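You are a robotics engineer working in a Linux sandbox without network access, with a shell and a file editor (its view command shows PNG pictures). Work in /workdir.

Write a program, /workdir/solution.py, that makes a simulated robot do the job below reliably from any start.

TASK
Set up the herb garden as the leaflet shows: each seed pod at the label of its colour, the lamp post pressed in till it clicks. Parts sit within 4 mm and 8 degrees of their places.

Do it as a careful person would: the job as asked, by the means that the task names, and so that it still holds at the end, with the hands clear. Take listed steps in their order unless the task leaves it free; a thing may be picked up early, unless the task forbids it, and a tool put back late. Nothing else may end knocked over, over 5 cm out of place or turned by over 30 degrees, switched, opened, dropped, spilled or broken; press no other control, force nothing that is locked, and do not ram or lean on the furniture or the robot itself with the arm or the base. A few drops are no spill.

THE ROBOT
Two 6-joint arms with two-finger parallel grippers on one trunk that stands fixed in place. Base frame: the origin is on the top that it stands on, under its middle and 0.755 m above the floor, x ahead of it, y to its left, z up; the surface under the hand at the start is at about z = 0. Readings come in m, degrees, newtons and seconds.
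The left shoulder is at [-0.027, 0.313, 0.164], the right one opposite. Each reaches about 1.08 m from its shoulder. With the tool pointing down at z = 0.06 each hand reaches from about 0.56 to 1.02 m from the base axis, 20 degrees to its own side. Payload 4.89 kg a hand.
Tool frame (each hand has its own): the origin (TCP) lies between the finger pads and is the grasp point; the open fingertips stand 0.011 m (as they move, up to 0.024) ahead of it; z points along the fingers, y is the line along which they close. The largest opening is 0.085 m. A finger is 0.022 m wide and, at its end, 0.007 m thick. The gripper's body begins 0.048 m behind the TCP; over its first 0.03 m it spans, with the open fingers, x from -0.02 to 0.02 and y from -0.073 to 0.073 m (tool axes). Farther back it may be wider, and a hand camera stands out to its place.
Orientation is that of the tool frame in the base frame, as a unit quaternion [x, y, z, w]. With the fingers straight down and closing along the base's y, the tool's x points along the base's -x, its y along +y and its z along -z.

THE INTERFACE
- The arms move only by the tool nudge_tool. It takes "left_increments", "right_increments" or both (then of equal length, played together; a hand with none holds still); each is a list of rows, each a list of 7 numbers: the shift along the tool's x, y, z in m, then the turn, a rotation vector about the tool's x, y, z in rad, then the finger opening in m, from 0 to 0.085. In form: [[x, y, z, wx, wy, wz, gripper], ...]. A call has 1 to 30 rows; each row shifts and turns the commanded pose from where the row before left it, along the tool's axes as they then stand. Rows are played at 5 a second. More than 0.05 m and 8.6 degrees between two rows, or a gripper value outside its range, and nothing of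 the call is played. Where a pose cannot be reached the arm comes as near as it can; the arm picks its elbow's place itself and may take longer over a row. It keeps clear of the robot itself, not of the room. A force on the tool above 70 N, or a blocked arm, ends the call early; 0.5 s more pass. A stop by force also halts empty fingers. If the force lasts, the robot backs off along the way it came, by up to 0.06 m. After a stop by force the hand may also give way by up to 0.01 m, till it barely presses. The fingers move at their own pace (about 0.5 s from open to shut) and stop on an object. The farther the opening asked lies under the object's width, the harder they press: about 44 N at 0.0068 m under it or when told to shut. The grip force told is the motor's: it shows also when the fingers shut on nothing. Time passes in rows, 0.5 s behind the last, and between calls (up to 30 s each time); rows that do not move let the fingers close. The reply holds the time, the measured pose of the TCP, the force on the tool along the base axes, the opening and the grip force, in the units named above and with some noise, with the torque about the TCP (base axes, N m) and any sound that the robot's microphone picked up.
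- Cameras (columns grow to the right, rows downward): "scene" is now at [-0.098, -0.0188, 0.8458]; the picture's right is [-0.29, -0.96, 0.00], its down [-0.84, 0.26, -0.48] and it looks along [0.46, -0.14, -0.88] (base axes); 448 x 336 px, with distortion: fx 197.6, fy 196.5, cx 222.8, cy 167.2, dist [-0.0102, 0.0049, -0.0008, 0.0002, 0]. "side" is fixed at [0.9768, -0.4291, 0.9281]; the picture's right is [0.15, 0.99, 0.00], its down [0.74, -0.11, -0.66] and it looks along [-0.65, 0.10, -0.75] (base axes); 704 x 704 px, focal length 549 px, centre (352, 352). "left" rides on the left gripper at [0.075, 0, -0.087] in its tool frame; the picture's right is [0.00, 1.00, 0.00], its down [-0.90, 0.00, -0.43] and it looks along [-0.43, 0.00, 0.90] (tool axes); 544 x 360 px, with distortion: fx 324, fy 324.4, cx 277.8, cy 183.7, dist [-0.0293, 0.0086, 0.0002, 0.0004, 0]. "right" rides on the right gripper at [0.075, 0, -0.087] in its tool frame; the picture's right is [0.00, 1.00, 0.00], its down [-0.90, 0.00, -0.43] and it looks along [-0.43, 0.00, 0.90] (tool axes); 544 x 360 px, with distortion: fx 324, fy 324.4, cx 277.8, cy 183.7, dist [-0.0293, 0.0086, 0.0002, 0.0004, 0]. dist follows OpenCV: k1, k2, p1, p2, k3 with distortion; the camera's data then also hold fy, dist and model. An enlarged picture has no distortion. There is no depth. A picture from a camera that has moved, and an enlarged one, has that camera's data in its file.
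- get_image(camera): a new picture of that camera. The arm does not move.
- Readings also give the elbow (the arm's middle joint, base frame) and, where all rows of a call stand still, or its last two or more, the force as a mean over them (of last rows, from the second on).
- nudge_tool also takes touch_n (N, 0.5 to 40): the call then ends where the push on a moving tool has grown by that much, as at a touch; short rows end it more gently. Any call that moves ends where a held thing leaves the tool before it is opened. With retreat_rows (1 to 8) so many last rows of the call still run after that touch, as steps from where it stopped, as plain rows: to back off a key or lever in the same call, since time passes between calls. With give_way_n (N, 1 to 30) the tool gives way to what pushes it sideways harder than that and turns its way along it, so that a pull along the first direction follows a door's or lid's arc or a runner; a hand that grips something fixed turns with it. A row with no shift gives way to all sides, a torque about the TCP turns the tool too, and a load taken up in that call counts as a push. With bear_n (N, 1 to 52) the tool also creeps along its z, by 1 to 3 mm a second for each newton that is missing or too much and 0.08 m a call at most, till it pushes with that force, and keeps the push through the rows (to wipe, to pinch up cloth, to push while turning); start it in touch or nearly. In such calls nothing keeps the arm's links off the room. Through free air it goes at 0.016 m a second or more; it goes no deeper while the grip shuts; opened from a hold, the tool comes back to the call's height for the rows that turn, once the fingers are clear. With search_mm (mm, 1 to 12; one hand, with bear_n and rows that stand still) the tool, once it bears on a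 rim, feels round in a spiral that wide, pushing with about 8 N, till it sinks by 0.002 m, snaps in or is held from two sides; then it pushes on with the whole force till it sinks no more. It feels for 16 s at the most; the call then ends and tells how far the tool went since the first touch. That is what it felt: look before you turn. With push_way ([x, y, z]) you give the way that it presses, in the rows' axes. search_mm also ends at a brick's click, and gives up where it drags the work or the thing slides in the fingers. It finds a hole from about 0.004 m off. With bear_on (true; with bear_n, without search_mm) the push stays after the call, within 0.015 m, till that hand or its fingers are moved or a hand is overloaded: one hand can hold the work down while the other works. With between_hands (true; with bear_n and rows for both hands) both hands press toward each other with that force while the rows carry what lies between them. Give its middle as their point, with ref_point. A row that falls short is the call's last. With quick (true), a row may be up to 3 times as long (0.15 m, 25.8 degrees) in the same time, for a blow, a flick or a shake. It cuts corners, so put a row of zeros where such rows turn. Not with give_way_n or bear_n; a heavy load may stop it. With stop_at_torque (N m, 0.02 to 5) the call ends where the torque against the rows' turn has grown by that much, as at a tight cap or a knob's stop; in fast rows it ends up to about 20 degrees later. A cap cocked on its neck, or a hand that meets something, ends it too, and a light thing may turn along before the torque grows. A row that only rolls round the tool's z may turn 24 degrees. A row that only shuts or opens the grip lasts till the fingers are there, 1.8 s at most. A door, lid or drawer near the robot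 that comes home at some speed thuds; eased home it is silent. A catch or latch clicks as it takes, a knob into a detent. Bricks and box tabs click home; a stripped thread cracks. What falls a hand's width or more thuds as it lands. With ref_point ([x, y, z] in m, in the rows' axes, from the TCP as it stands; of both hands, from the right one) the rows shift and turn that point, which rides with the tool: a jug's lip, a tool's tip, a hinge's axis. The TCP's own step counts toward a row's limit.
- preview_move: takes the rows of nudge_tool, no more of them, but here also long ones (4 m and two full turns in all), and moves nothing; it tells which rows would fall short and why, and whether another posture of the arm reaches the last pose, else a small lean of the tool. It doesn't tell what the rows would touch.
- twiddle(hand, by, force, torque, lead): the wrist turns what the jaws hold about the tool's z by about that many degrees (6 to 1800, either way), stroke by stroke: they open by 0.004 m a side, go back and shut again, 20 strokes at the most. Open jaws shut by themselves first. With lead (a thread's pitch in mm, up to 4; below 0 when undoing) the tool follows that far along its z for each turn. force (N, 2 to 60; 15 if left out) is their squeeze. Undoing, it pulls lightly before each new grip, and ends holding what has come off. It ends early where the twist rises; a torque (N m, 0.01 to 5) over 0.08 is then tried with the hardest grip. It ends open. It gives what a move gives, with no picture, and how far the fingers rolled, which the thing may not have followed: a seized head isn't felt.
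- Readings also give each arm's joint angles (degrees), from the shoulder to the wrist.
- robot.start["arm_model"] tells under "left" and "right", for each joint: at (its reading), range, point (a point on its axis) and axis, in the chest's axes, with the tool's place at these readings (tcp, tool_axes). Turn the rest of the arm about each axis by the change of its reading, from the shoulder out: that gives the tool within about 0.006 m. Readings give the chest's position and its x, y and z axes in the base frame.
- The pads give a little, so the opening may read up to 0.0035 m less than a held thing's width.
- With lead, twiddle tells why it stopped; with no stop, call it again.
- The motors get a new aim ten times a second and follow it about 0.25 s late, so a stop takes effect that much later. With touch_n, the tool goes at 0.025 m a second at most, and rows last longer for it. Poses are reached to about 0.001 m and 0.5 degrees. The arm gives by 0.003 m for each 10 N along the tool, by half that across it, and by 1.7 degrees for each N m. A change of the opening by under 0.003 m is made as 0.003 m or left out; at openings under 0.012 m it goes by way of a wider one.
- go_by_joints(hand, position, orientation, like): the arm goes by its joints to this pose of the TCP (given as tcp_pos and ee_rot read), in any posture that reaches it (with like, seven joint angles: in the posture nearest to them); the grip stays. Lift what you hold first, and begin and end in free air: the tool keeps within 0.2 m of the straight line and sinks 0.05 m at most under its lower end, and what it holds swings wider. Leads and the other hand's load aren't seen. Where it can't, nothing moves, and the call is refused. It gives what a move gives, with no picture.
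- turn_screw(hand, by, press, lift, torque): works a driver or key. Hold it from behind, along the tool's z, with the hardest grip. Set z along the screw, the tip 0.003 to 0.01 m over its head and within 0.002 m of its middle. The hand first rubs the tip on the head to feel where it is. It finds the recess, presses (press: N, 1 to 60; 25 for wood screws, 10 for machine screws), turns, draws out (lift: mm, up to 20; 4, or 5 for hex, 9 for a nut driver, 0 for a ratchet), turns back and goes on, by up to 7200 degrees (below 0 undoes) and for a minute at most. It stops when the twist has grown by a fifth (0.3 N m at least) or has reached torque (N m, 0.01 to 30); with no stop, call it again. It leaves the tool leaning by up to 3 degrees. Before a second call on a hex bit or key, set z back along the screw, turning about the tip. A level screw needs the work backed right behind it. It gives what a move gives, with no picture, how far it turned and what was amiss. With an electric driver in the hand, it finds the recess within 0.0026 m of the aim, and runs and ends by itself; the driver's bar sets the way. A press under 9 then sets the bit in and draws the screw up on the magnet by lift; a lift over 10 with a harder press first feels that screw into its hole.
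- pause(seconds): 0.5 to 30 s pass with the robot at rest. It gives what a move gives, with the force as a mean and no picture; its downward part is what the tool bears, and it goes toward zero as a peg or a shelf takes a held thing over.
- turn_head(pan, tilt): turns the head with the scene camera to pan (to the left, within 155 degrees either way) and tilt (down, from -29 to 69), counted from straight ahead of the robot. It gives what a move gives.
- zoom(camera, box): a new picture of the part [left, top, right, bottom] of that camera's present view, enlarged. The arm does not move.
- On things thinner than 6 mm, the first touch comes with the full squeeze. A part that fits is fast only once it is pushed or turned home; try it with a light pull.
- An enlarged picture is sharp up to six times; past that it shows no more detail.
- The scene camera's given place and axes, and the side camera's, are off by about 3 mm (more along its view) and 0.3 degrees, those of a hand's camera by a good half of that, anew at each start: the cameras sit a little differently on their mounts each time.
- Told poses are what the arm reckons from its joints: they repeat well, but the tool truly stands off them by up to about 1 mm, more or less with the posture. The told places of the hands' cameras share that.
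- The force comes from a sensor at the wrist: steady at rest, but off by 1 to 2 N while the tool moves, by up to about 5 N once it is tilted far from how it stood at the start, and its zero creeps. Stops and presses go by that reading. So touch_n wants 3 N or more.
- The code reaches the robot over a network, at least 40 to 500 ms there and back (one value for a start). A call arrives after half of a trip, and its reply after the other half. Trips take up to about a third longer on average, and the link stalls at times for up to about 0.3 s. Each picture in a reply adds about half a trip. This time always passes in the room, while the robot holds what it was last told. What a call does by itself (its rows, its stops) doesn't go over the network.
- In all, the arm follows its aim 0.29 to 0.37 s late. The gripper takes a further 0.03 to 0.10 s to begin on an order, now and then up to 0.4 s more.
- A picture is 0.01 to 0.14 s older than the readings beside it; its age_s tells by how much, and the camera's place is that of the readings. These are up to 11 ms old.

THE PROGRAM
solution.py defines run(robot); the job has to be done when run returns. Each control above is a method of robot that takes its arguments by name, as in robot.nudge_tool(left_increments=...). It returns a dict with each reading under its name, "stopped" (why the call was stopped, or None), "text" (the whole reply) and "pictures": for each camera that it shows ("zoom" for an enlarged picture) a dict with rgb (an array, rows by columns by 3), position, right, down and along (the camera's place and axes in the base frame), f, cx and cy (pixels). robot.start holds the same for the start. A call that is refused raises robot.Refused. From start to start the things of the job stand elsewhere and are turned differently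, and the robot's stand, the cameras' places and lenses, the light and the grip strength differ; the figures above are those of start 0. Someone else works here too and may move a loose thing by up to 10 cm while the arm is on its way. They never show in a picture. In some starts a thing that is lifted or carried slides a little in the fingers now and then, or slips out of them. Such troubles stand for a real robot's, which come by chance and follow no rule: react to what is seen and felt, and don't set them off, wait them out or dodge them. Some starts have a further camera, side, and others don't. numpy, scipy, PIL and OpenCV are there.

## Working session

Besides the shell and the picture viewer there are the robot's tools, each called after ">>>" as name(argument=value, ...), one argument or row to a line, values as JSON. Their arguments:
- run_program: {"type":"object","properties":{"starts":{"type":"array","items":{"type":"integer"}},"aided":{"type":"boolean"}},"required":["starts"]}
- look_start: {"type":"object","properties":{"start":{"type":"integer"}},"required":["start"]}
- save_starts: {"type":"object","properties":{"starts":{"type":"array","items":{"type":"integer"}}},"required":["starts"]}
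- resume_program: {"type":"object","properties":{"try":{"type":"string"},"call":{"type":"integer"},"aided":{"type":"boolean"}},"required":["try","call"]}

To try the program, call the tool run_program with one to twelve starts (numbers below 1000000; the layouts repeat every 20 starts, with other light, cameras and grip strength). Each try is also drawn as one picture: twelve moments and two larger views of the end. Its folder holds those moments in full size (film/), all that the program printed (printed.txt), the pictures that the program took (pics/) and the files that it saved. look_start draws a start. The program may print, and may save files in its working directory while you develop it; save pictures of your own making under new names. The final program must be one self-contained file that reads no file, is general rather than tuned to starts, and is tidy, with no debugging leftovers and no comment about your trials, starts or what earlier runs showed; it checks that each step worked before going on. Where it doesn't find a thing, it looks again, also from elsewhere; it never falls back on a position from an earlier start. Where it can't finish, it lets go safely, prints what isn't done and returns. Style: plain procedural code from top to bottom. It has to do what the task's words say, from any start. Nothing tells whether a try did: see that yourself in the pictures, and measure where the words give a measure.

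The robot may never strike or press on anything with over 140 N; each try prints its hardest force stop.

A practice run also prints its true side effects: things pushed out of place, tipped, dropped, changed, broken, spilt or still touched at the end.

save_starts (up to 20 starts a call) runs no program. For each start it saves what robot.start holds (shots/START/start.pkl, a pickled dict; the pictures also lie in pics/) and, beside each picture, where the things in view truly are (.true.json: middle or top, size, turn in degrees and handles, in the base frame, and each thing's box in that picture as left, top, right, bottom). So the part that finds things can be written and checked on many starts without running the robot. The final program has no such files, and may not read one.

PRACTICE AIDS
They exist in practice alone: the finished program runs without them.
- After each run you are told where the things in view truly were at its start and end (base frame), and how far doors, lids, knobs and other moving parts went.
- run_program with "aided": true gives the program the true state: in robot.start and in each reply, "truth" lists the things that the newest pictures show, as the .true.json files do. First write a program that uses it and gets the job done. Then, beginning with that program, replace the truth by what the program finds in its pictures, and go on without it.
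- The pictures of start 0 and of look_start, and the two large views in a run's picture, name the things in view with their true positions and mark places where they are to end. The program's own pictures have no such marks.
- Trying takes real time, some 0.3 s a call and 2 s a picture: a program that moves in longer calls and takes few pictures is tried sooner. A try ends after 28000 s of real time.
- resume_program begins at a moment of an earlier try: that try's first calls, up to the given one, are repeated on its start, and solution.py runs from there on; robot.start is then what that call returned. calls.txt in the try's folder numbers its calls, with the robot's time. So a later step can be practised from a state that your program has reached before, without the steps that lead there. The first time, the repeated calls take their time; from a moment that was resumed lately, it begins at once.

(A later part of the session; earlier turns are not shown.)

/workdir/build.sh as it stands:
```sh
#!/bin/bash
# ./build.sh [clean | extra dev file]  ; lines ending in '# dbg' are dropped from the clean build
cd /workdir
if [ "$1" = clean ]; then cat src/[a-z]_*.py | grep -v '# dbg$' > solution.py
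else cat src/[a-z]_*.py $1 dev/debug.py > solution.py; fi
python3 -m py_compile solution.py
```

```bash
cd /workdir && cat src/d_work.py dev/debug.py
```

```text
# ---------------------------------------------------------------- taking and carrying a part

# Where the fingertips reach down to, the width there, the play to each side, the squeeze, and the hand's turns.
ALL_ROUND = range(0, 360, 15)
GRIPS = {
    "circulator": dict(tips=(0, 0, 28.8), width=10.2, play=6, squeeze=11, yaws=ALL_ROUND),
    "deck": dict(tips=(0, -46, 12), width=18, play=7, squeeze=18, yaws=(0, 180)),
    "gauge": dict(tips=(0, 0, 39), width=18.8, play=7, squeeze=8, yaws=ALL_ROUND),
    "basket": dict(tips=(0, 0, 22), width=42.8, play=4.5, squeeze=5.5, yaws=ALL_ROUND),
    "pod": dict(tips=(0, 0, 32), width=24.9, play=6, squeeze=5.5, yaws=ALL_ROUND),
    "dome": dict(tips=(0, 0, 3), width=42.2, play=4, squeeze=5.5, yaws=ALL_ROUND),
    "post": dict(tips=(0, 0, 145), width=12, play=9, squeeze=12, yaws=(0, 180)),
    "lamp": dict(tips=(0, -6, 6), width=22.7, play=7, squeeze=22, yaws=(90, 270)),
}
# Up to this height a part ends sunk in what it goes into, so that the fingertips cannot follow it there.
SUNK = {"gauge": 50, "basket": 34, "pod": 43}


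def grip_on(kind, yaw, lean):
    """A grip, with the hand's pose in the part's frame. A leaning hand brings its pads' lower corner nearer."""
    grip, aside = GRIPS[kind], min(4, abs(lean) / 5)
    point = np.add(grip["tips"], (0, 0, (11 - aside) * abs(np.sin(np.radians(lean)))))
    hand = tool(point, yaw, lean) @ pose((aside * np.sign(lean), 0, -fingertip(grip["width"])))
    return dict(grip, kind=kind, hand=hand)


def open_width(grip):
    return grip["width"] + 2 * grip["play"]


def short_of_seat(grip, held):
    """How high over its seat a part is when the fingertips are just clear of what it goes into."""
    tips = carried(inverse(held), [(x, 0, fingertip(grip["width"])) for x in (-11, 11)])
    return max(0, SUNK.get(grip["kind"], -99) + 1.5 - tips[:, 2].min())


@functools.lru_cache
def hand_points(opening):
    boxes = [(b, 4) for b in finger_boxes(opening)] + [((-38, 38, -65, 65, -150, -48), 12),
                                                      ((45, 105, -30, 30, -120, -70), 12)]
    return np.vstack([box_edges(*b, pitch)[:, :3] for b, pitch in boxes])


def room_for(frame, grip, solids):
    """How near the open hand at this pose comes to the things about it, up to 8 mm."""
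    points = hand_points(open_width(grip))
    points = points[points[:, 2] < fingertip(grip["width"]) - 2]
    return min(clearance(carried(frame, points), solids[gaps(frame[None, :3, 3], solids)[0] < 130]), 8)


def bystanders(hand, part):
    return [other for other in state["loose"][hand] + assembly() if other is not part]


def cells(points):
    return tuple(np.clip(points[:, :2] / 5 + 250, 0, 499).astype(int).T)


def skyline(hand, part):
    """A map of how high things stand, for carrying the part. Where a loose part is unaccounted for,
    it may stand anywhere. What lies behind the farthest parts is kept clear of."""
    ground = 40 if hand == "left" else 20
    for kind in KINDS[hand]:
        if sum(other["kind"] == kind for other in state["loose"][hand]) < still_loose(kind):
            ground = max(ground, TRAY + SHAPES[kind]["height"])
    heights = np.maximum(ground, np.minimum(2 * (5 * (np.arange(500.0) - 250) - state["far"] - 65), 270))
    heights = np.tile(heights[:, None], 500)
    for other in bystanders(hand, part):
        points = carried(other["frame"], bulk(other["kind"]))
        np.maximum.at(heights, cells(points), points[:, 2])
    return cv2.dilate(heights, cv2.getStructuringElement(cv2.MORPH_ELLIPSE, (7, 7)))


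def low_way(hand, part, held, start, end):
    """The poses of a way that carries the part just over all things, and ends at or above the end."""
    heights = skyline(hand, part)
    load = np.vstack([carried(held, bulk(part["kind"])), hand_points(GRIPS[part["kind"]]["width"])])
    path, needs = between(hand, start, end, 8, 2)[0], []
    for frame in path:
        points = carried(frame, load)
        needs.append(frame[2, 3] + 8 + (heights[cells(points)] - points[:, 2]).max())
    needs[0], needs[-1] = max(needs[0], start[2, 3]), max(needs[-1], end[2, 3])
    needs = np.maximum(needs[1:], needs[:-1])
    levels = np.minimum(np.maximum.accumulate(needs), np.maximum.accumulate(needs[::-1])[::-1])
    levels = levels.max() - (levels.max() - levels) // 25 * 25
    way = []
    for level, legs in itertools.groupby(range(len(levels)), key=lambda leg: levels[leg]):
        legs = list(legs)
        way += [raised(frame, level - frame[2, 3]) for frame in (path[legs[0]], path[legs[-1] + 1])]
    return way


def empty_height(hand):
    """The height at which the empty hand crosses over everything."""
    return 50 + (TRAY + SHAPES["post"]["height"] if hand == "left" else 0) + 120 * (hand == "right") + 20


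def first_in_reach(hand, part, options):
    """The cheapest of the options (cost, grip, the part's pose at the end) whose way the arm can go."""
    for cost, grip, end in sorted(options, key=lambda option: option[0])[:40]:
        pick, put = part["frame"] @ grip["hand"], end @ grip["hand"]
        way = way_over(state["aim"][hand], pick, empty_height(hand))
        if reachable(hand, way + low_way(hand, part, inverse(grip["hand"]), pick, put) + [put]):
            dbg('plan', part['kind'], 'at', part['frame'][:3, 3], 'cost', cost, 'tilts', 180 - tilt_of(pick), 180 - tilt_of(put), 'turns', wrist_turn(hand, pick), wrist_turn(hand, put))  # dbg
            return grip, end
        dbg('unreachable', pick[:3, 3], put[:3, 3], 180 - tilt_of(pick), 180 - tilt_of(put))  # dbg
    return None, None


def plan(hand, part, goal):
    """Choose the grip on the part and its pose at the goal: in reach, with room and with little turning."""
    kind, period = part["kind"], SHAPES[part["kind"]]["period"]
    solids, options = solids_of(bystanders(hand, part)), []
    for lean in (0, 10, 20, 30, -20):
        grips = {yaw: grip_on(kind, yaw, lean) for yaw in GRIPS[kind]["yaws"]}
        ends = [[], []]
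        for yaw, grip in grips.items():
            release = raised(goal, short_of_seat(grip, inverse(grip["hand"])))
            for end, at in zip(ends, (part["frame"] @ grip["hand"], release @ grip["hand"])):
                end += [(yaw, at, room_for(at, grip, solids))] if in_reach(hand, at) else []
        for (yaw, pick, room), (other_yaw, put, other_room) in itertools.product(*ends):
            if period == 0 or (yaw - other_yaw) % period == 0:
                turning = turn_between(hand, state["aim"][hand], pick) + turn_between(hand, pick, put)
                cost = turning / 120 + abs(lean) / 8 - min(room, other_room) - 0.3 * (room + other_room)
                cost += 3 * (lean < 0) + 6 * (kind == "lamp" and yaw == 90)
                options.append((cost, grips[yaw], goal @ pose(yaw=other_yaw - yaw)))
    return first_in_reach(hand, part, options)


def holding(hand, grip):
    return state["reading"][hand + "_grip_force"] > 4 and abs(width_of(hand) - grip["width"] + 1) < 3


def hover_height(part, grip):
    """How far over its grip the hand is well clear of the part."""
    tips = carried(part["frame"] @ grip["hand"], (0, 0, fingertip(grip["width"])))
    return carried(part["frame"], bulk(part["kind"]))[:, 2].max() - tips[2] + 25


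def hover_over(hand, part, grip):
    above = raised(part["frame"] @ grip["hand"], hover_height(part, grip))
    return travel(hand, above, empty_height(hand), min(WIDE, open_width(grip) + 20))


def confirm(hand, part):
    """Look at an upright part from just above it. Returns whether it is there."""
    kind, others = part["kind"], solids_of(bystanders(hand, part))
    view = look(hand, corners(kind, part["frame"], 8))
    frame, quality = spot(view, kind, part["frame"], 8, others, 3)
    dbg('hover', kind, frame[:3, 3], 'moved', untwist(inverse(part['frame']) @ frame), quality)  # dbg
    if quality < 0.45 or not looks_like(view, kind, frame):
        return False
    frame[2, 3] = TRAY * (frame[2, 3] > 3.5)
    part["frame"] = fit([view], kind, frame, (5, 5, 0.1, 0.1, 0.1, 3), 2, others)[0]
    return True


def grasp(hand, part, grip):
    """Come down on the part and shut the fingers. Returns its pose in the hand, or None."""
    pick, hover = part["frame"] @ grip["hand"], hover_height(part, grip)
    move(hand, raised(pick, hover - 15), opening=open_width(grip))
    if move(hand, pick, stride=5, touch_n=5) or measured(hand)[2, 3] < pick[2, 3] + 2.5:
        set_fingers(hand, max(0, grip["width"] - grip["squeeze"]))
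        dbg('grip', width_of(hand), state['reading'][hand + '_grip_force'], untwist(inverse(pick) @ measured(hand)), state['reading'][hand + '_wrist_force'])  # dbg
        if holding(hand, grip):
            held = inverse(measured(hand)) @ part["frame"]
            held[1, 3] -= carried(held, grip["tips"])[1]
            return held
    let_go(hand, grip, hover)
    return None


def let_go(hand, grip, rise):
    set_fingers(hand, open_width(grip))
    move(hand, raised(state["aim"][hand], rise), stride=15)


def carry(hand, part, grip, held, frame):
    """Carry the held part to this pose, or as low over it as is safe. Returns whether it is still held."""
    way = low_way(hand, part, held, state["aim"][hand], frame @ inverse(held))
    dbg('way', np.array([w[2, 3] for w in way]) - inverse(held)[2, 3])  # dbg
    return move(hand, *way, stride=22) and holding(hand, grip)


def held_pose(hand, view, kind, held):
    """Where the part sits in the hand, as the picture shows it: it may have slid or turned between the pads."""
    at = measured(hand)
    pads, guess = at @ pose((0, 0, fingertip(width_of(hand)) - 10)), at @ held
    spin = 3 if kind == "circulator" else 0.4
    frame, kept = fit([view], kind, guess, (0.7, 0.4, 0.25, 0.2, 0.3, spin), 1.5, pivot=pads, least=2)
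    step = np.degrees(1.3 / max(SHAPES[kind]["size"], SHAPES[kind]["height"]))
    starts = [pads @ twist((0, 0, 0, 0, swing, turn)) @ inverse(pads) @ guess
              for swing in np.arange(-(14 // step), 14 // step + 1) * step
              for turn in (np.arange(-15, 16, 2.5) if kind == "circulator" else [0])]
    rough = sweep(view, kind, starts, grid(14, 1, at[:3, 0], at[:3, 2]), 1, view["fingers"], 4)
    fits = [fit([view], kind, start, (2, 0.4, 1, 0.5, 2, spin), 1.5, pivot=pads, least=2) for start in [guess] + rough]
    slid, better = max(fits, key=lambda hit: hit[1])
    dbg('in hand', untwist(inverse(pads) @ frame @ inverse(guess) @ pads), 2 * kept, *(['SLID', untwist(inverse(pads) @ slid @ inverse(guess) @ pads)] if better > 1.25 * kept else []), 2 * better)  # dbg
    return inverse(at) @ (slid if better > 1.25 * kept else frame)


# ---------------------------------------------------------------- putting a part in its place

def step_of(name, kind, on, point, entry, hole=None):
    """A step: its part ends at the point in the frame of what it goes on, having gone in by entry."""
    return dict(name=name, kind=kind, on=on, offset=pose(point), entry=entry, hole=hole,
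                hand="left" if kind in KINDS["left"] else "right")


STEPS = ([step_of("circulator", "circulator", "tank", (*PEN, 8), 7.8), step_of("deck", "deck", "tank", (0, 0, 70), 6),
          step_of("gauge", "gauge", "deck", (*GAUGE_HOLE, -39), 50)]
         + [step_of(f"{kind} {hole + 1}", kind, "deck", (*HOLES[hole], z), entry, hole)
            for kind, z, entry in (("basket", -23, 34), ("pod", -19, 43), ("dome", 14, 23)) for hole in range(5)]
         + [step_of("post", "post", "tank", (*SOCKET, 20), 40), step_of("lamp", "lamp", "post", (0, 0, 168), 22)])
# The parts that fit closely, and what is looked at from near to line them up.
MARKS = {"circulator": "pen", "gauge": "deck", "post": "socket", "lamp": "post"}


def goal_of(step):
    return frame_of(step["on"]) @ step["offset"]


def height_over(hand, held, goal):
    return (inverse(goal) @ measured(hand) @ held)[2, 3]


def sink_to(hand, held, goal, height, stride, touch):
    """Lower the held part straight to that height over its goal. Returns whether it touched nothing."""
    drop = goal[:3, 2] * (height - height_over(hand, held, goal))
    clear = move(hand, shifted(state["aim"][hand], drop), stride=stride, touch_n=touch)
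    dbg('  at', height, untwist(inverse(goal) @ measured(hand) @ held), state['reading'][hand + '_wrist_force'])  # dbg
    return clear


def sink_home(hand, held, goal, short):
    """Lower the part that has entered its place till it rests, or till the fingertips can go no farther."""
    if short > 0:
        sink_to(hand, held, goal, short, 5, 6)
    elif height_over(hand, held, goal) < 8 or sink_to(hand, held, goal, 4, 5, 7):
        sink_to(hand, held, goal, -3, 1.3, 4)


def bear(hand, force, **options):
    """Push straight down with this force. Returns whether a click was heard."""
    way = (measured(hand)[:3, :3].T @ (0, 0, -1)).tolist()
    play(hand, [[0.0] * 6 + [state["opening"][hand] / 1000]] * 8, bear_n=force, push_way=way, **options)
    return "click" in state["reading"]["text"]


def line_up(hand, step, part, grip, held, turn):
    """Bring the held part just over its place, correcting by sight. Returns its pose in the hand and its goal."""
    kind = step["kind"]
    over = step["entry"] + (36 if kind == "lamp" else 8)
    for _ in range(3):
        if not carry(hand, part, grip, held, goal_of(step) @ turn @ pose((0, 50 * (kind == "deck"), over))):
            return None
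        view = look(hand)
        held = held_pose(hand, view, kind, held)
        if sight_garden(view, solids_of([dict(kind=kind, frame=measured(hand) @ held)])):
            break
        find_garden(hand)
    else:
        return None
    goal = goal_of(step) @ turn
    if not move(hand, raised(goal, over) @ inverse(held), stride=22) or not holding(hand, grip):
        return None
    if kind in MARKS:
        mark = MARKS[kind]
        view = look(hand, np.vstack([corners(kind, raised(goal, z), 12)[::2] for z in (step["entry"], over + 30)]))
        held = held_pose(hand, view, kind, held)
        others = solids_of([dict(kind=kind, frame=measured(hand) @ held)] + assembly(without=("tank", step["on"])))
        guess = frame_of(mark) if mark == step["on"] else goal_of(step) @ pose((0, 0, -step["offset"][2, 3]))
        if kind in ("post", "lamp"):
            frame, quality = spot(view, mark, guess, 4, others, 0.1, 0.15)
        else:
            frame, quality = fit([view], mark, guess, (1, 1, 0.1, 0.05, 0.05, 0.2), 1.2, others, least=0.1)
        dbg('mark', mark, untwist(inverse(guess) @ frame), quality)  # dbg
        if quality > 0.45:
            goal = frame @ inverse(guess) @ goal
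    return held, goal


def put(hand, step, part, grip, held, turn):
    """Put the held part in its place. Returns whether it is in."""
    kind, entry = step["kind"], step["entry"]
    for _ in range(4):
        lined_up = line_up(hand, step, part, grip, held, turn)
        if lined_up is None:
            return False
        held, goal = lined_up
        if kind in ("post", "lamp"): checkpoint('over' + kind, held=held, goal=goal)  # dbg
        short = short_of_seat(grip, held)
        entered = (all(move(hand, goal @ pose((0, 0, entry + gap)) @ inverse(held), stride=2.5, touch_n=4)
                       for gap in (5, 2)[kind not in MARKS:]) and sink_to(hand, held, goal, entry - 4, 1.5, 5))
        if not entered and holding(hand, grip) and kind in MARKS and abs(height_over(hand, held, goal) - entry) < 3:
            bear(hand, 9, search_mm=3)
            dbg('  felt', untwist(inverse(goal) @ measured(hand) @ held), state['reading'][hand + '_wrist_force'])  # dbg
        if holding(hand, grip) and height_over(hand, held, goal) < entry - 2.5:
            sink_home(hand, held, goal, short)
            if kind == "post":
                for force in (15, 25, 35, 48):
                    clicked = bear(hand, force)
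                    dbg('  press', force, untwist(inverse(goal) @ measured(hand) @ held), state['reading'][hand + '_wrist_force'])  # dbg
                    if clicked:
                        return True
                return False
            if height_over(hand, held, goal) < short + (1.6 if kind == "deck" else 3):
                return True
        if not holding(hand, grip):
            return False
    return False


def seated(hand, step, turn):
    """Check by sight that the part sits in its place, and note it there."""
    kind, goal = step["kind"], goal_of(step) @ turn
    view = look(hand, corners(kind, goal, 20))
    frame, quality = spot(view, kind, goal, 5, solids_of(assembly()), 0.3, 0.2)
    miss = untwist(inverse(goal) @ frame)
    dbg('check', miss, quality)  # dbg
    if quality < 0.45 or np.linalg.norm(miss[:3]) > 4:
        return False
    frame[2, 3] = goal[2, 3]
    offset = inverse(state["tank"]) @ (frame if kind in ("deck", "post") else goal)
    state["placed"][step["name"]] = dict(kind=kind, offset=offset)
    return True


def install(step):
    """Find the step's part, take it and put it in its place, trying again where that fails."""
    hand, kind, doubts = step["hand"], step["kind"], []
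    for _ in range(6):
        part = survey(hand, step, doubts)
        if part is None:
            raise Unfinished(f"the {step['name']} was not found")
        grip, end = plan(hand, part, goal_of(step))
        held = grasp(hand, part, grip) if grip and hover_over(hand, part, grip) and confirm(hand, part) else None
        if held is None:
            doubts.append(part["frame"])
            continue
        turn = inverse(goal_of(step)) @ end
        if put(hand, step, part, grip, held, turn):
            let_go(hand, grip, hover_height(dict(part, frame=end), grip))
            move(hand, raised(state["aim"][hand], 40), opening=WIDE)
            if seated(hand, step, turn):
                return
            raise Unfinished(f"the {step['name']} does not sit right")
        elif holding(hand, grip):
            raise Unfinished(f"the {step['name']} did not go in")
        else:
            dbg('LOST')  # dbg
            move(hand, raised(state["aim"][hand], 60), opening=WIDE)
    raise Unfinished(f"the {step['name']} could not be put in")


def change_to(hand):
    """Clear the other arm away. At a hand's first turn, find the garden with its camera and calibrate that."""
    park("left" if hand == "right" else "right")
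    if hand not in state["calibrated"]:
        for attempt in range(3):
            if attempt or "tank" not in state:
                find_garden(hand)
            if calibrate(hand):
                state["calibrated"].append(hand)
                return
        raise Unfinished(f"the {hand} camera could not be calibrated")


def run(robot):
    begin(robot)
    restore()  # dbg
    try:
        for step in STEPS:
            if step["name"] in state["placed"]: continue  # dbg
            print(step["name"])
            if step["hand"] != state["busy"]:
                change_to(step["hand"])
                state["busy"] = step["hand"]
            if step["kind"] == "pod" and "labels" not in state:
                state["labels"] = read_labels(step["hand"])
            install(step)
            checkpoint(step["name"])  # dbg
        park(state["busy"])
        print("The herb garden is set up.")
    except Unfinished as reason:
        print(f"Stopped: {reason}. Not done:", ", ".join(s["name"] for s in STEPS if s["name"] not in state["placed"]))


# ---- debug hooks (dev only)
import pickle, time
np.set_printoptions(precision=2, suppress=True, linewidth=200)
LOG = []; VIEWS = []; LINES = []; _print = print
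def print(*a): LINES.append(' '.join(map(str, a)))
_make_view, _fit, _play, _run = make_view, fit, play, run
def make_view(shot, mount, fingers):
    v = _make_view(shot, mount, fingers); v['id'] = len(VIEWS)
    VIEWS.append(dict(mount=mount, fingers=fingers, told=v['told'], f=shot['f'], cx=shot['cx'], reading={k: x for k, x in state['reading'].items() if k not in ('pictures', 'text', 'arm_model')}))
    return v
def fit(view, kind, frame, spread, reach=2.0, others=NOTHING, pivot=None, least=0.35):
    r = _fit(view, kind, frame, spread, reach, others, pivot, least)
    LOG.append(dict(view=view[-1]['id'], views=[v['id'] for v in view], kind=kind, guess=frame, result=r[0], q=r[1], others=others, spread=spread, reach=reach, pivot=pivot))
    return r
def play(hand, rows, **options):
    ok = _play(hand, rows, **options); r = state['reading']
    extra = [l for l in r['text'].split('\n') if not l.startswith(('left_', 'right_', 'chest', 'head pan', 'time_s', 'left joints', 'right joints', 'truth'))]
    if extra: print('    [%s t=%.0f]' % (hand, r['time_s']), np.array(r[hand + '_tcp_pos']) * 1000, r[hand + '_wrist_force'], ' | '.join(extra).replace("; the commanded pose now lies on the row's line, as far along as the tool got", '').replace('the force on the tool changed by as much as was asked', 'TOUCH')[:330])
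    return ok
def dbg(*a): print('  .', *[np.round(x, 2) if isinstance(x, (float, np.ndarray, np.floating)) else x for x in a], '(v%d t%.0f)' % (len(VIEWS) - 1, state['reading']['time_s']))
RESUME = None
def checkpoint(name, **more):
    d = {k: v for k, v in state.items() if k not in ('robot', 'reading')}; d['more'] = more
    d['lens'] = {h: dict(rgb=np.zeros(state['lens'][h]['rgb'].shape[:2] + (0,)), f=state['lens'][h]['f'], cx=state['lens'][h]['cx'], cy=state['lens'][h]['cy']) for h in SIDES}
    pickle.dump(d, open('cp_%s.pkl' % name.replace(' ', ''), 'wb')); print('  CP', name, 't=%.1f' % state['reading']['time_s'])
def restore():
    if RESUME:
        import base64; state.update(pickle.loads(base64.b64decode(RESUME)))
def run(robot):
    try: _run(robot)
    finally:
        pickle.dump((VIEWS, LOG), open('log.pkl', 'wb'))
        open('log.txt', 'w').write('\n'.join(LINES) + '\n'); _print(LINES[-1][:90], '| cpu', round(time.process_time()), 'views', len(VIEWS))
```

```bash
cd /workdir && ./build.sh && ls runs | tail -10 && nproc && free -g | head -2
```

```text
014_start0
014_start1
014_start3
014_start6
015_start0
015_start1
015_start10
015_start3
015_start6
015_start9
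2
               total        used        free      shared  buff/cache   available
Mem:               3           0           3           0           0           3
```

>>> run_program(
  starts=[0,1,3,6,9,10],
)

```text
start 0: the program ran to its end; ended at 808 s after 457 calls; force stops 0; side effects: garden post is still touched; picture: runs/016_start0/film.png
truly, at the start (base frame, m): herb garden tank middle [0.334, -0.156, 0.038], turned -88.0 degrees; water circulator middle [0.25, 0.067, 0.025], turned 0.0 degrees; planting deck middle [0.375, 0.231, 0.019], turned -180.0 degrees; water gauge middle [0.315, 0.067, 0.039], turned -90.0 degrees; net basket middle [0.247, -0.38, 0.03], turned -90.0 degrees; sprouting dome middle [0.247, -0.55, 0.024], turned -90.0 degrees; net basket middle [0.311, -0.38, 0.03], turned -90.0 degrees; sprouting dome middle [0.311, -0.55, 0.024], turned -90.0 degrees; net basket middle [0.375, -0.38, 0.03], turned -90.0 degrees; sprouting dome middle [0.375, -0.55, 0.024], turned -90.0 degrees; net basket middle [0.439, -0.38, 0.03], turned -90.0 degrees; sprouting dome middle [0.439, -0.55, 0.024], turned -90.0 degrees; net basket middle [0.503, -0.38, 0.03], turned -90.0 degrees; sprouting dome middle [0.503, -0.55, 0.024], turned -90.0 degrees; green seed pod middle [0.439, -0.465, 0.034], turned -90.0 degrees; yellow seed pod middle [0.247, -0.465, 0.034], turned -90.0 degrees
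truly, at the end (base frame, m): herb garden tank middle [0.334, -0.157, 0.038], turned -88.0 degrees; water circulator middle [0.307, -0.062, 0.027], turned -88.0 degrees; planting deck middle [0.322, -0.157, 0.082], turned -88.0 degrees; water gauge middle [0.311, -0.241, 0.064], turned -95.0 degrees; net basket middle [0.343, -0.269, 0.071], turned -106.0 degrees; sprouting dome middle [0.343, -0.269, 0.102], turned -179.0 degrees; net basket middle [0.342, -0.211, 0.071], turned -61.0 degrees; sprouting dome middle [0.34, -0.155, 0.102], turned -178.0 degrees; net basket middle [0.34, -0.156, 0.071], turned -115.0 degrees; sprouting dome middle [0.342, -0.212, 0.102], turned -103.0 degrees; net basket middle [0.338, -0.1, 0.071], turned -133.0 degrees; sprouting dome middle [0.338, -0.1, 0.102], turned -175.0 degrees; net basket middle [0.336, -0.044, 0.071], turned -87.0 degrees; sprouting dome middle [0.442, -0.139, 0.018], turned 168.0 degrees; green seed pod middle [0.337, -0.044, 0.079], turned -87.0 degrees; yellow seed pod middle [0.338, -0.1, 0.079], turned -92.0 degrees
Stopped: the post did not go in. Not done: post, lamp | cpu 53 views 95

start 1: the program ran to its end; ended at 156 s after 65 calls; force stops 0; side effects: garden deck is still touched; picture: runs/016_start1/film.png
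truly, at the start (base frame, m): herb garden tank middle [0.287, -0.16, 0.038], turned 33.0 degrees; water circulator middle [0.25, 0.067, 0.025], turned 0.0 degrees; planting deck middle [0.375, 0.231, 0.019], turned -180.0 degrees; water gauge middle [0.315, 0.067, 0.039], turned -90.0 degrees; net basket middle [0.247, -0.38, 0.03], turned -90.0 degrees; sprouting dome middle [0.247, -0.55, 0.024], turned -90.0 degrees; net basket middle [0.311, -0.359, 0.03], turned -118.0 degrees; sprouting dome middle [0.311, -0.55, 0.024], turned -90.0 degrees; net basket middle [0.375, -0.38, 0.03], turned -90.0 degrees; sprouting dome middle [0.375, -0.55, 0.024], turned -90.0 degrees; net basket middle [0.439, -0.38, 0.03], turned -90.0 degrees; sprouting dome middle [0.439, -0.55, 0.024], turned -90.0 degrees; net basket middle [0.503, -0.38, 0.03], turned -90.0 degrees; sprouting dome middle [0.503, -0.55, 0.024], turned -90.0 degrees; green seed pod middle [0.439, -0.465, 0.034], turned -90.0 degrees; yellow seed pod middle [0.247, -0.465, 0.034], turned -90.0 degrees
truly, at the end (base frame, m): herb garden tank middle [0.287, -0.16, 0.038], turned 33.0 degrees; water circulator middle [0.22, -0.233, 0.027], turned -148.0 degrees; planting deck middle [0.225, -0.215, 0.316], turned 180.0 degrees; water gauge middle [0.315, 0.067, 0.039], turned -90.0 degrees; net basket middle [0.247, -0.38, 0.03], turned -90.0 degrees; sprouting dome middle [0.247, -0.55, 0.024], turned -90.0 degrees; net basket middle [0.311, -0.359, 0.03], turned -118.0 degrees; sprouting dome middle [0.311, -0.55, 0.024], turned -90.0 degrees; net basket middle [0.375, -0.38, 0.03], turned -90.0 degrees; sprouting dome middle [0.375, -0.55, 0.024], turned -90.0 degrees; net basket middle [0.439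, -0.38, 0.03], turned -90.0 degrees; sprouting dome middle [0.439, -0.55, 0.024], turned -90.0 degrees; net basket middle [0.503, -0.38, 0.03], turned -90.0 degrees; sprouting dome middle [0.503, -0.55, 0.024], turned -90.0 degrees; green seed pod middle [0.439, -0.465, 0.034], turned -90.0 degrees; yellow seed pod middle [0.247, -0.465, 0.034], turned -90.0 degrees
Stopped: the tank was not found. Not done: deck, gauge, basket 1, basket 2, basket 3, bask | cpu 36 views 18

start 3: the program ran to its end; ended at 817 s after 432 calls; force stops 0; side effects: garden post is still touched; picture: runs/016_start3/film.png
truly, at the start (base frame, m): herb garden tank middle [0.33, -0.142, 0.038], turned -88.0 degrees; water circulator middle [0.244, 0.079, 0.025], turned 3.0 degrees; planting deck middle [0.36, 0.25, 0.019], turned -177.0 degrees; water gauge middle [0.353, 0.059, 0.039], turned 104.0 degrees; net basket middle [0.247, -0.38, 0.03], turned -90.0 degrees; sprouting dome middle [0.247, -0.55, 0.024], turned -90.0 degrees; net basket middle [0.313, -0.411, 0.03], turned 73.0 degrees; sprouting dome middle [0.311, -0.55, 0.024], turned -90.0 degrees; net basket middle [0.375, -0.38, 0.03], turned -90.0 degrees; sprouting dome middle [0.375, -0.55, 0.024], turned -90.0 degrees; net basket middle [0.439, -0.38, 0.03], turned -90.0 degrees; sprouting dome middle [0.439, -0.55, 0.024], turned -90.0 degrees; net basket middle [0.503, -0.38, 0.03], turned -90.0 degrees; sprouting dome middle [0.503, -0.55, 0.024], turned -90.0 degrees; green seed pod middle [0.439, -0.465, 0.034], turned -90.0 degrees; yellow seed pod middle [0.247, -0.465, 0.034], turned -90.0 degrees
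truly, at the end (base frame, m): herb garden tank middle [0.33, -0.142, 0.038], turned -88.0 degrees; water circulator middle [0.304, -0.048, 0.027], turned -88.0 degrees; planting deck middle [0.317, -0.143, 0.082], turned -88.0 degrees; water gauge middle [0.307, -0.228, 0.064], turned 49.0 degrees; net basket middle [0.338, -0.255, 0.071], turned -107.0 degrees; sprouting dome middle [0.338, -0.254, 0.102], turned -104.0 degrees; net basket middle [0.337, -0.198, 0.071], turned 87.0 degrees; sprouting dome middle [0.334, -0.087, 0.102], turned -178.0 degrees; net basket middle [0.336, -0.142, 0.071], turned -106.0 degrees; sprouting dome middle [0.338, -0.198, 0.102], turned -104.0 degrees; net basket middle [0.333, -0.086, 0.071], turned -134.0 degrees; sprouting dome middle [0.336, -0.142, 0.102], turned -153.0 degrees; net basket middle [0.333, -0.031, 0.071], turned -81.0 degrees; sprouting dome middle [0.332, -0.03, 0.102], turned -133.0 degrees; green seed pod middle [0.333, -0.031, 0.079], turned -82.0 degrees; yellow seed pod middle [0.334, -0.087, 0.079], turned -89.0 degrees
Stopped: the post did not go in. Not done: post, lamp | cpu 53 views 91

start 6: the program ran to its end; ended at 180 s after 83 calls; force stops 0; side effects: garden deck is still touched; picture: runs/016_start6/film.png
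truly, at the start (base frame, m): herb garden tank middle [0.362, -0.15, 0.038], turned 8.0 degrees; water circulator middle [0.25, 0.067, 0.025], turned 0.0 degrees; planting deck middle [0.375, 0.231, 0.019], turned -180.0 degrees; water gauge middle [0.318, 0.041, 0.039], turned 136.0 degrees; net basket middle [0.247, -0.38, 0.03], turned -90.0 degrees; sprouting dome middle [0.247, -0.55, 0.024], turned -90.0 degrees; net basket middle [0.311, -0.38, 0.03], turned -90.0 degrees; sprouting dome middle [0.311, -0.55, 0.024], turned -90.0 degrees; net basket middle [0.375, -0.38, 0.03], turned -90.0 degrees; sprouting dome middle [0.375, -0.55, 0.024], turned -90.0 degrees; net basket middle [0.439, -0.38, 0.03], turned -90.0 degrees; sprouting dome middle [0.439, -0.55, 0.024], turned -90.0 degrees; net basket middle [0.503, -0.38, 0.03], turned -90.0 degrees; sprouting dome middle [0.503, -0.55, 0.024], turned -90.0 degrees; green seed pod middle [0.439, -0.465, 0.034], turned -90.0 degrees; yellow seed pod middle [0.247, -0.465, 0.034], turned -90.0 degrees
truly, at the end (base frame, m): herb garden tank middle [0.362, -0.15, 0.038], turned 8.0 degrees; water circulator middle [0.271, -0.187, 0.027], turned 10.0 degrees; planting deck middle [0.403, -0.342, 0.33], turned -150.0 degrees; water gauge middle [0.318, 0.041, 0.039], turned 136.0 degrees; net basket middle [0.247, -0.38, 0.03], turned -90.0 degrees; sprouting dome middle [0.247, -0.55, 0.024], turned -90.0 degrees; net basket middle [0.311, -0.38, 0.03], turned -90.0 degrees; sprouting dome middle [0.311, -0.55, 0.024], turned -90.0 degrees; net basket middle [0.375, -0.38, 0.03], turned -90.0 degrees; sprouting dome middle [0.375, -0.55, 0.024], turned -90.0 degrees; net basket middle [0.439, -0.38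, 0.03], turned -90.0 degrees; sprouting dome middle [0.439, -0.55, 0.024], turned -90.0 degrees; net basket middle [0.503, -0.38, 0.03], turned -90.0 degrees; sprouting dome middle [0.503, -0.55, 0.024], turned -90.0 degrees; green seed pod middle [0.439, -0.465, 0.034], turned -90.0 degrees; yellow seed pod middle [0.247, -0.465, 0.034], turned -90.0 degrees
Stopped: the deck did not go in. Not done: deck, gauge, basket 1, basket 2, basket 3, bask | cpu 47 views 24

start 9: the program ran to its end; ended at 843 s after 443 calls; force stops 0; side effects: garden post is still touched; picture: runs/016_start9/film.png
truly, at the start (base frame, m): herb garden tank middle [0.354, -0.118, 0.038], turned -175.0 degrees; water circulator middle [0.25, 0.067, 0.025], turned 0.0 degrees; planting deck middle [0.375, 0.231, 0.019], turned -180.0 degrees; water gauge middle [0.352, 0.052, 0.039], turned 105.0 degrees; net basket middle [0.247, -0.38, 0.03], turned -90.0 degrees; sprouting dome middle [0.247, -0.55, 0.024], turned -90.0 degrees; net basket middle [0.346, -0.4, 0.03], turned -147.0 degrees; sprouting dome middle [0.311, -0.55, 0.024], turned -90.0 degrees; net basket middle [0.334, -0.311, 0.024], turned -127.0 degrees; sprouting dome middle [0.375, -0.55, 0.024], turned -90.0 degrees; net basket middle [0.439, -0.38, 0.03], turned -90.0 degrees; sprouting dome middle [0.439, -0.55, 0.024], turned -90.0 degrees; net basket middle [0.503, -0.38, 0.03], turned -90.0 degrees; sprouting dome middle [0.503, -0.55, 0.024], turned -90.0 degrees; green seed pod middle [0.439, -0.465, 0.034], turned -90.0 degrees; yellow seed pod middle [0.247, -0.465, 0.034], turned -90.0 degrees
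truly, at the end (base frame, m): herb garden tank middle [0.354, -0.118, 0.038], turned -175.0 degrees; water circulator middle [0.447, -0.085, 0.027], turned 5.0 degrees; planting deck middle [0.353, -0.106, 0.082], turned -175.0 degrees; water gauge middle [0.269, -0.1, 0.064], turned 107.0 degrees; net basket middle [0.244, -0.133, 0.071], turned -84.0 degrees; sprouting dome middle [0.243, -0.133, 0.102], turned -85.0 degrees; net basket middle [0.355, -0.124, 0.071], turned -137.0 degrees; sprouting dome middle [0.299, -0.129, 0.102], turned -85.0 degrees; net basket middle [0.299, -0.128, 0.071], turned -121.0 degrees; sprouting dome middle [0.354, -0.124, 0.102], turned -98.0 degrees; net basket middle [0.411, -0.12, 0.071], turned -86.0 degrees; sprouting dome middle [0.411, -0.12, 0.102], turned -85.0 degrees; net basket middle [0.467, -0.116, 0.071], turned -85.0 degrees; sprouting dome middle [0.467, -0.115, 0.102], turned -85.0 degrees; green seed pod middle [0.467, -0.116, 0.079], turned -90.0 degrees; yellow seed pod middle [0.41, -0.12, 0.079], turned -85.0 degrees
Stopped: the post did not go in. Not done: post, lamp | cpu 63 views 95

start 10: the program ran to its end; ended at 757 s after 447 calls; force stops 0; side effects: garden post is still touched; picture: runs/016_start10/film.png
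truly, at the start (base frame, m): herb garden tank middle [0.305, -0.148, 0.038], turned -153.0 degrees; water circulator middle [0.25, 0.067, 0.025], turned 0.0 degrees; planting deck middle [0.375, 0.231, 0.019], turned -180.0 degrees; water gauge middle [0.315, 0.067, 0.039], turned -90.0 degrees; net basket middle [0.247, -0.38, 0.03], turned -90.0 degrees; sprouting dome middle [0.247, -0.55, 0.024], turned -90.0 degrees; net basket middle [0.311, -0.38, 0.03], turned -90.0 degrees; sprouting dome middle [0.311, -0.55, 0.024], turned -90.0 degrees; net basket middle [0.375, -0.38, 0.03], turned -90.0 degrees; sprouting dome middle [0.375, -0.55, 0.024], turned -90.0 degrees; net basket middle [0.439, -0.38, 0.03], turned -90.0 degrees; sprouting dome middle [0.439, -0.55, 0.024], turned -90.0 degrees; net basket middle [0.503, -0.38, 0.03], turned -90.0 degrees; sprouting dome middle [0.503, -0.55, 0.024], turned -90.0 degrees; green seed pod middle [0.439, -0.465, 0.034], turned -90.0 degrees; yellow seed pod middle [0.247, -0.465, 0.034], turned -90.0 degrees
truly, at the end (base frame, m): herb garden tank middle [0.305, -0.148, 0.038], turned -153.0 degrees; water circulator middle [0.379, -0.083, 0.027], turned 27.0 degrees; planting deck middle [0.3, -0.137, 0.082], turned -153.0 degrees; water gauge middle [0.219, -0.163, 0.064], turned -77.0 degrees; net basket middle [0.208, -0.203, 0.071], turned -62.0 degrees; sprouting dome middle [0.209, -0.203, 0.102], turned -77.0 degrees; net basket middle [0.259, -0.178, 0.071], turned -93.0 degrees; sprouting dome middle [0.259, -0.178, 0.102], turned -63.0 degrees; net basket middle [0.308, -0.152, 0.071], turned -93.0 degrees; sprouting dome middle [0.309, -0.152, 0.102], turned -63.0 degrees; net basket middle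 [0.358, -0.126, 0.071], turned -93.0 degrees; sprouting dome middle [0.358, -0.127, 0.102], turned -90.0 degrees; net basket middle [0.407, -0.101, 0.071], turned -92.0 degrees; sprouting dome middle [0.408, -0.1, 0.102], turned -92.0 degrees; green seed pod middle [0.407, -0.1, 0.079], turned -93.0 degrees; yellow seed pod middle [0.36, -0.126, 0.079], turned -92.0 degrees
Stopped: the post did not go in. Not done: post, lamp | cpu 55 views 94
```

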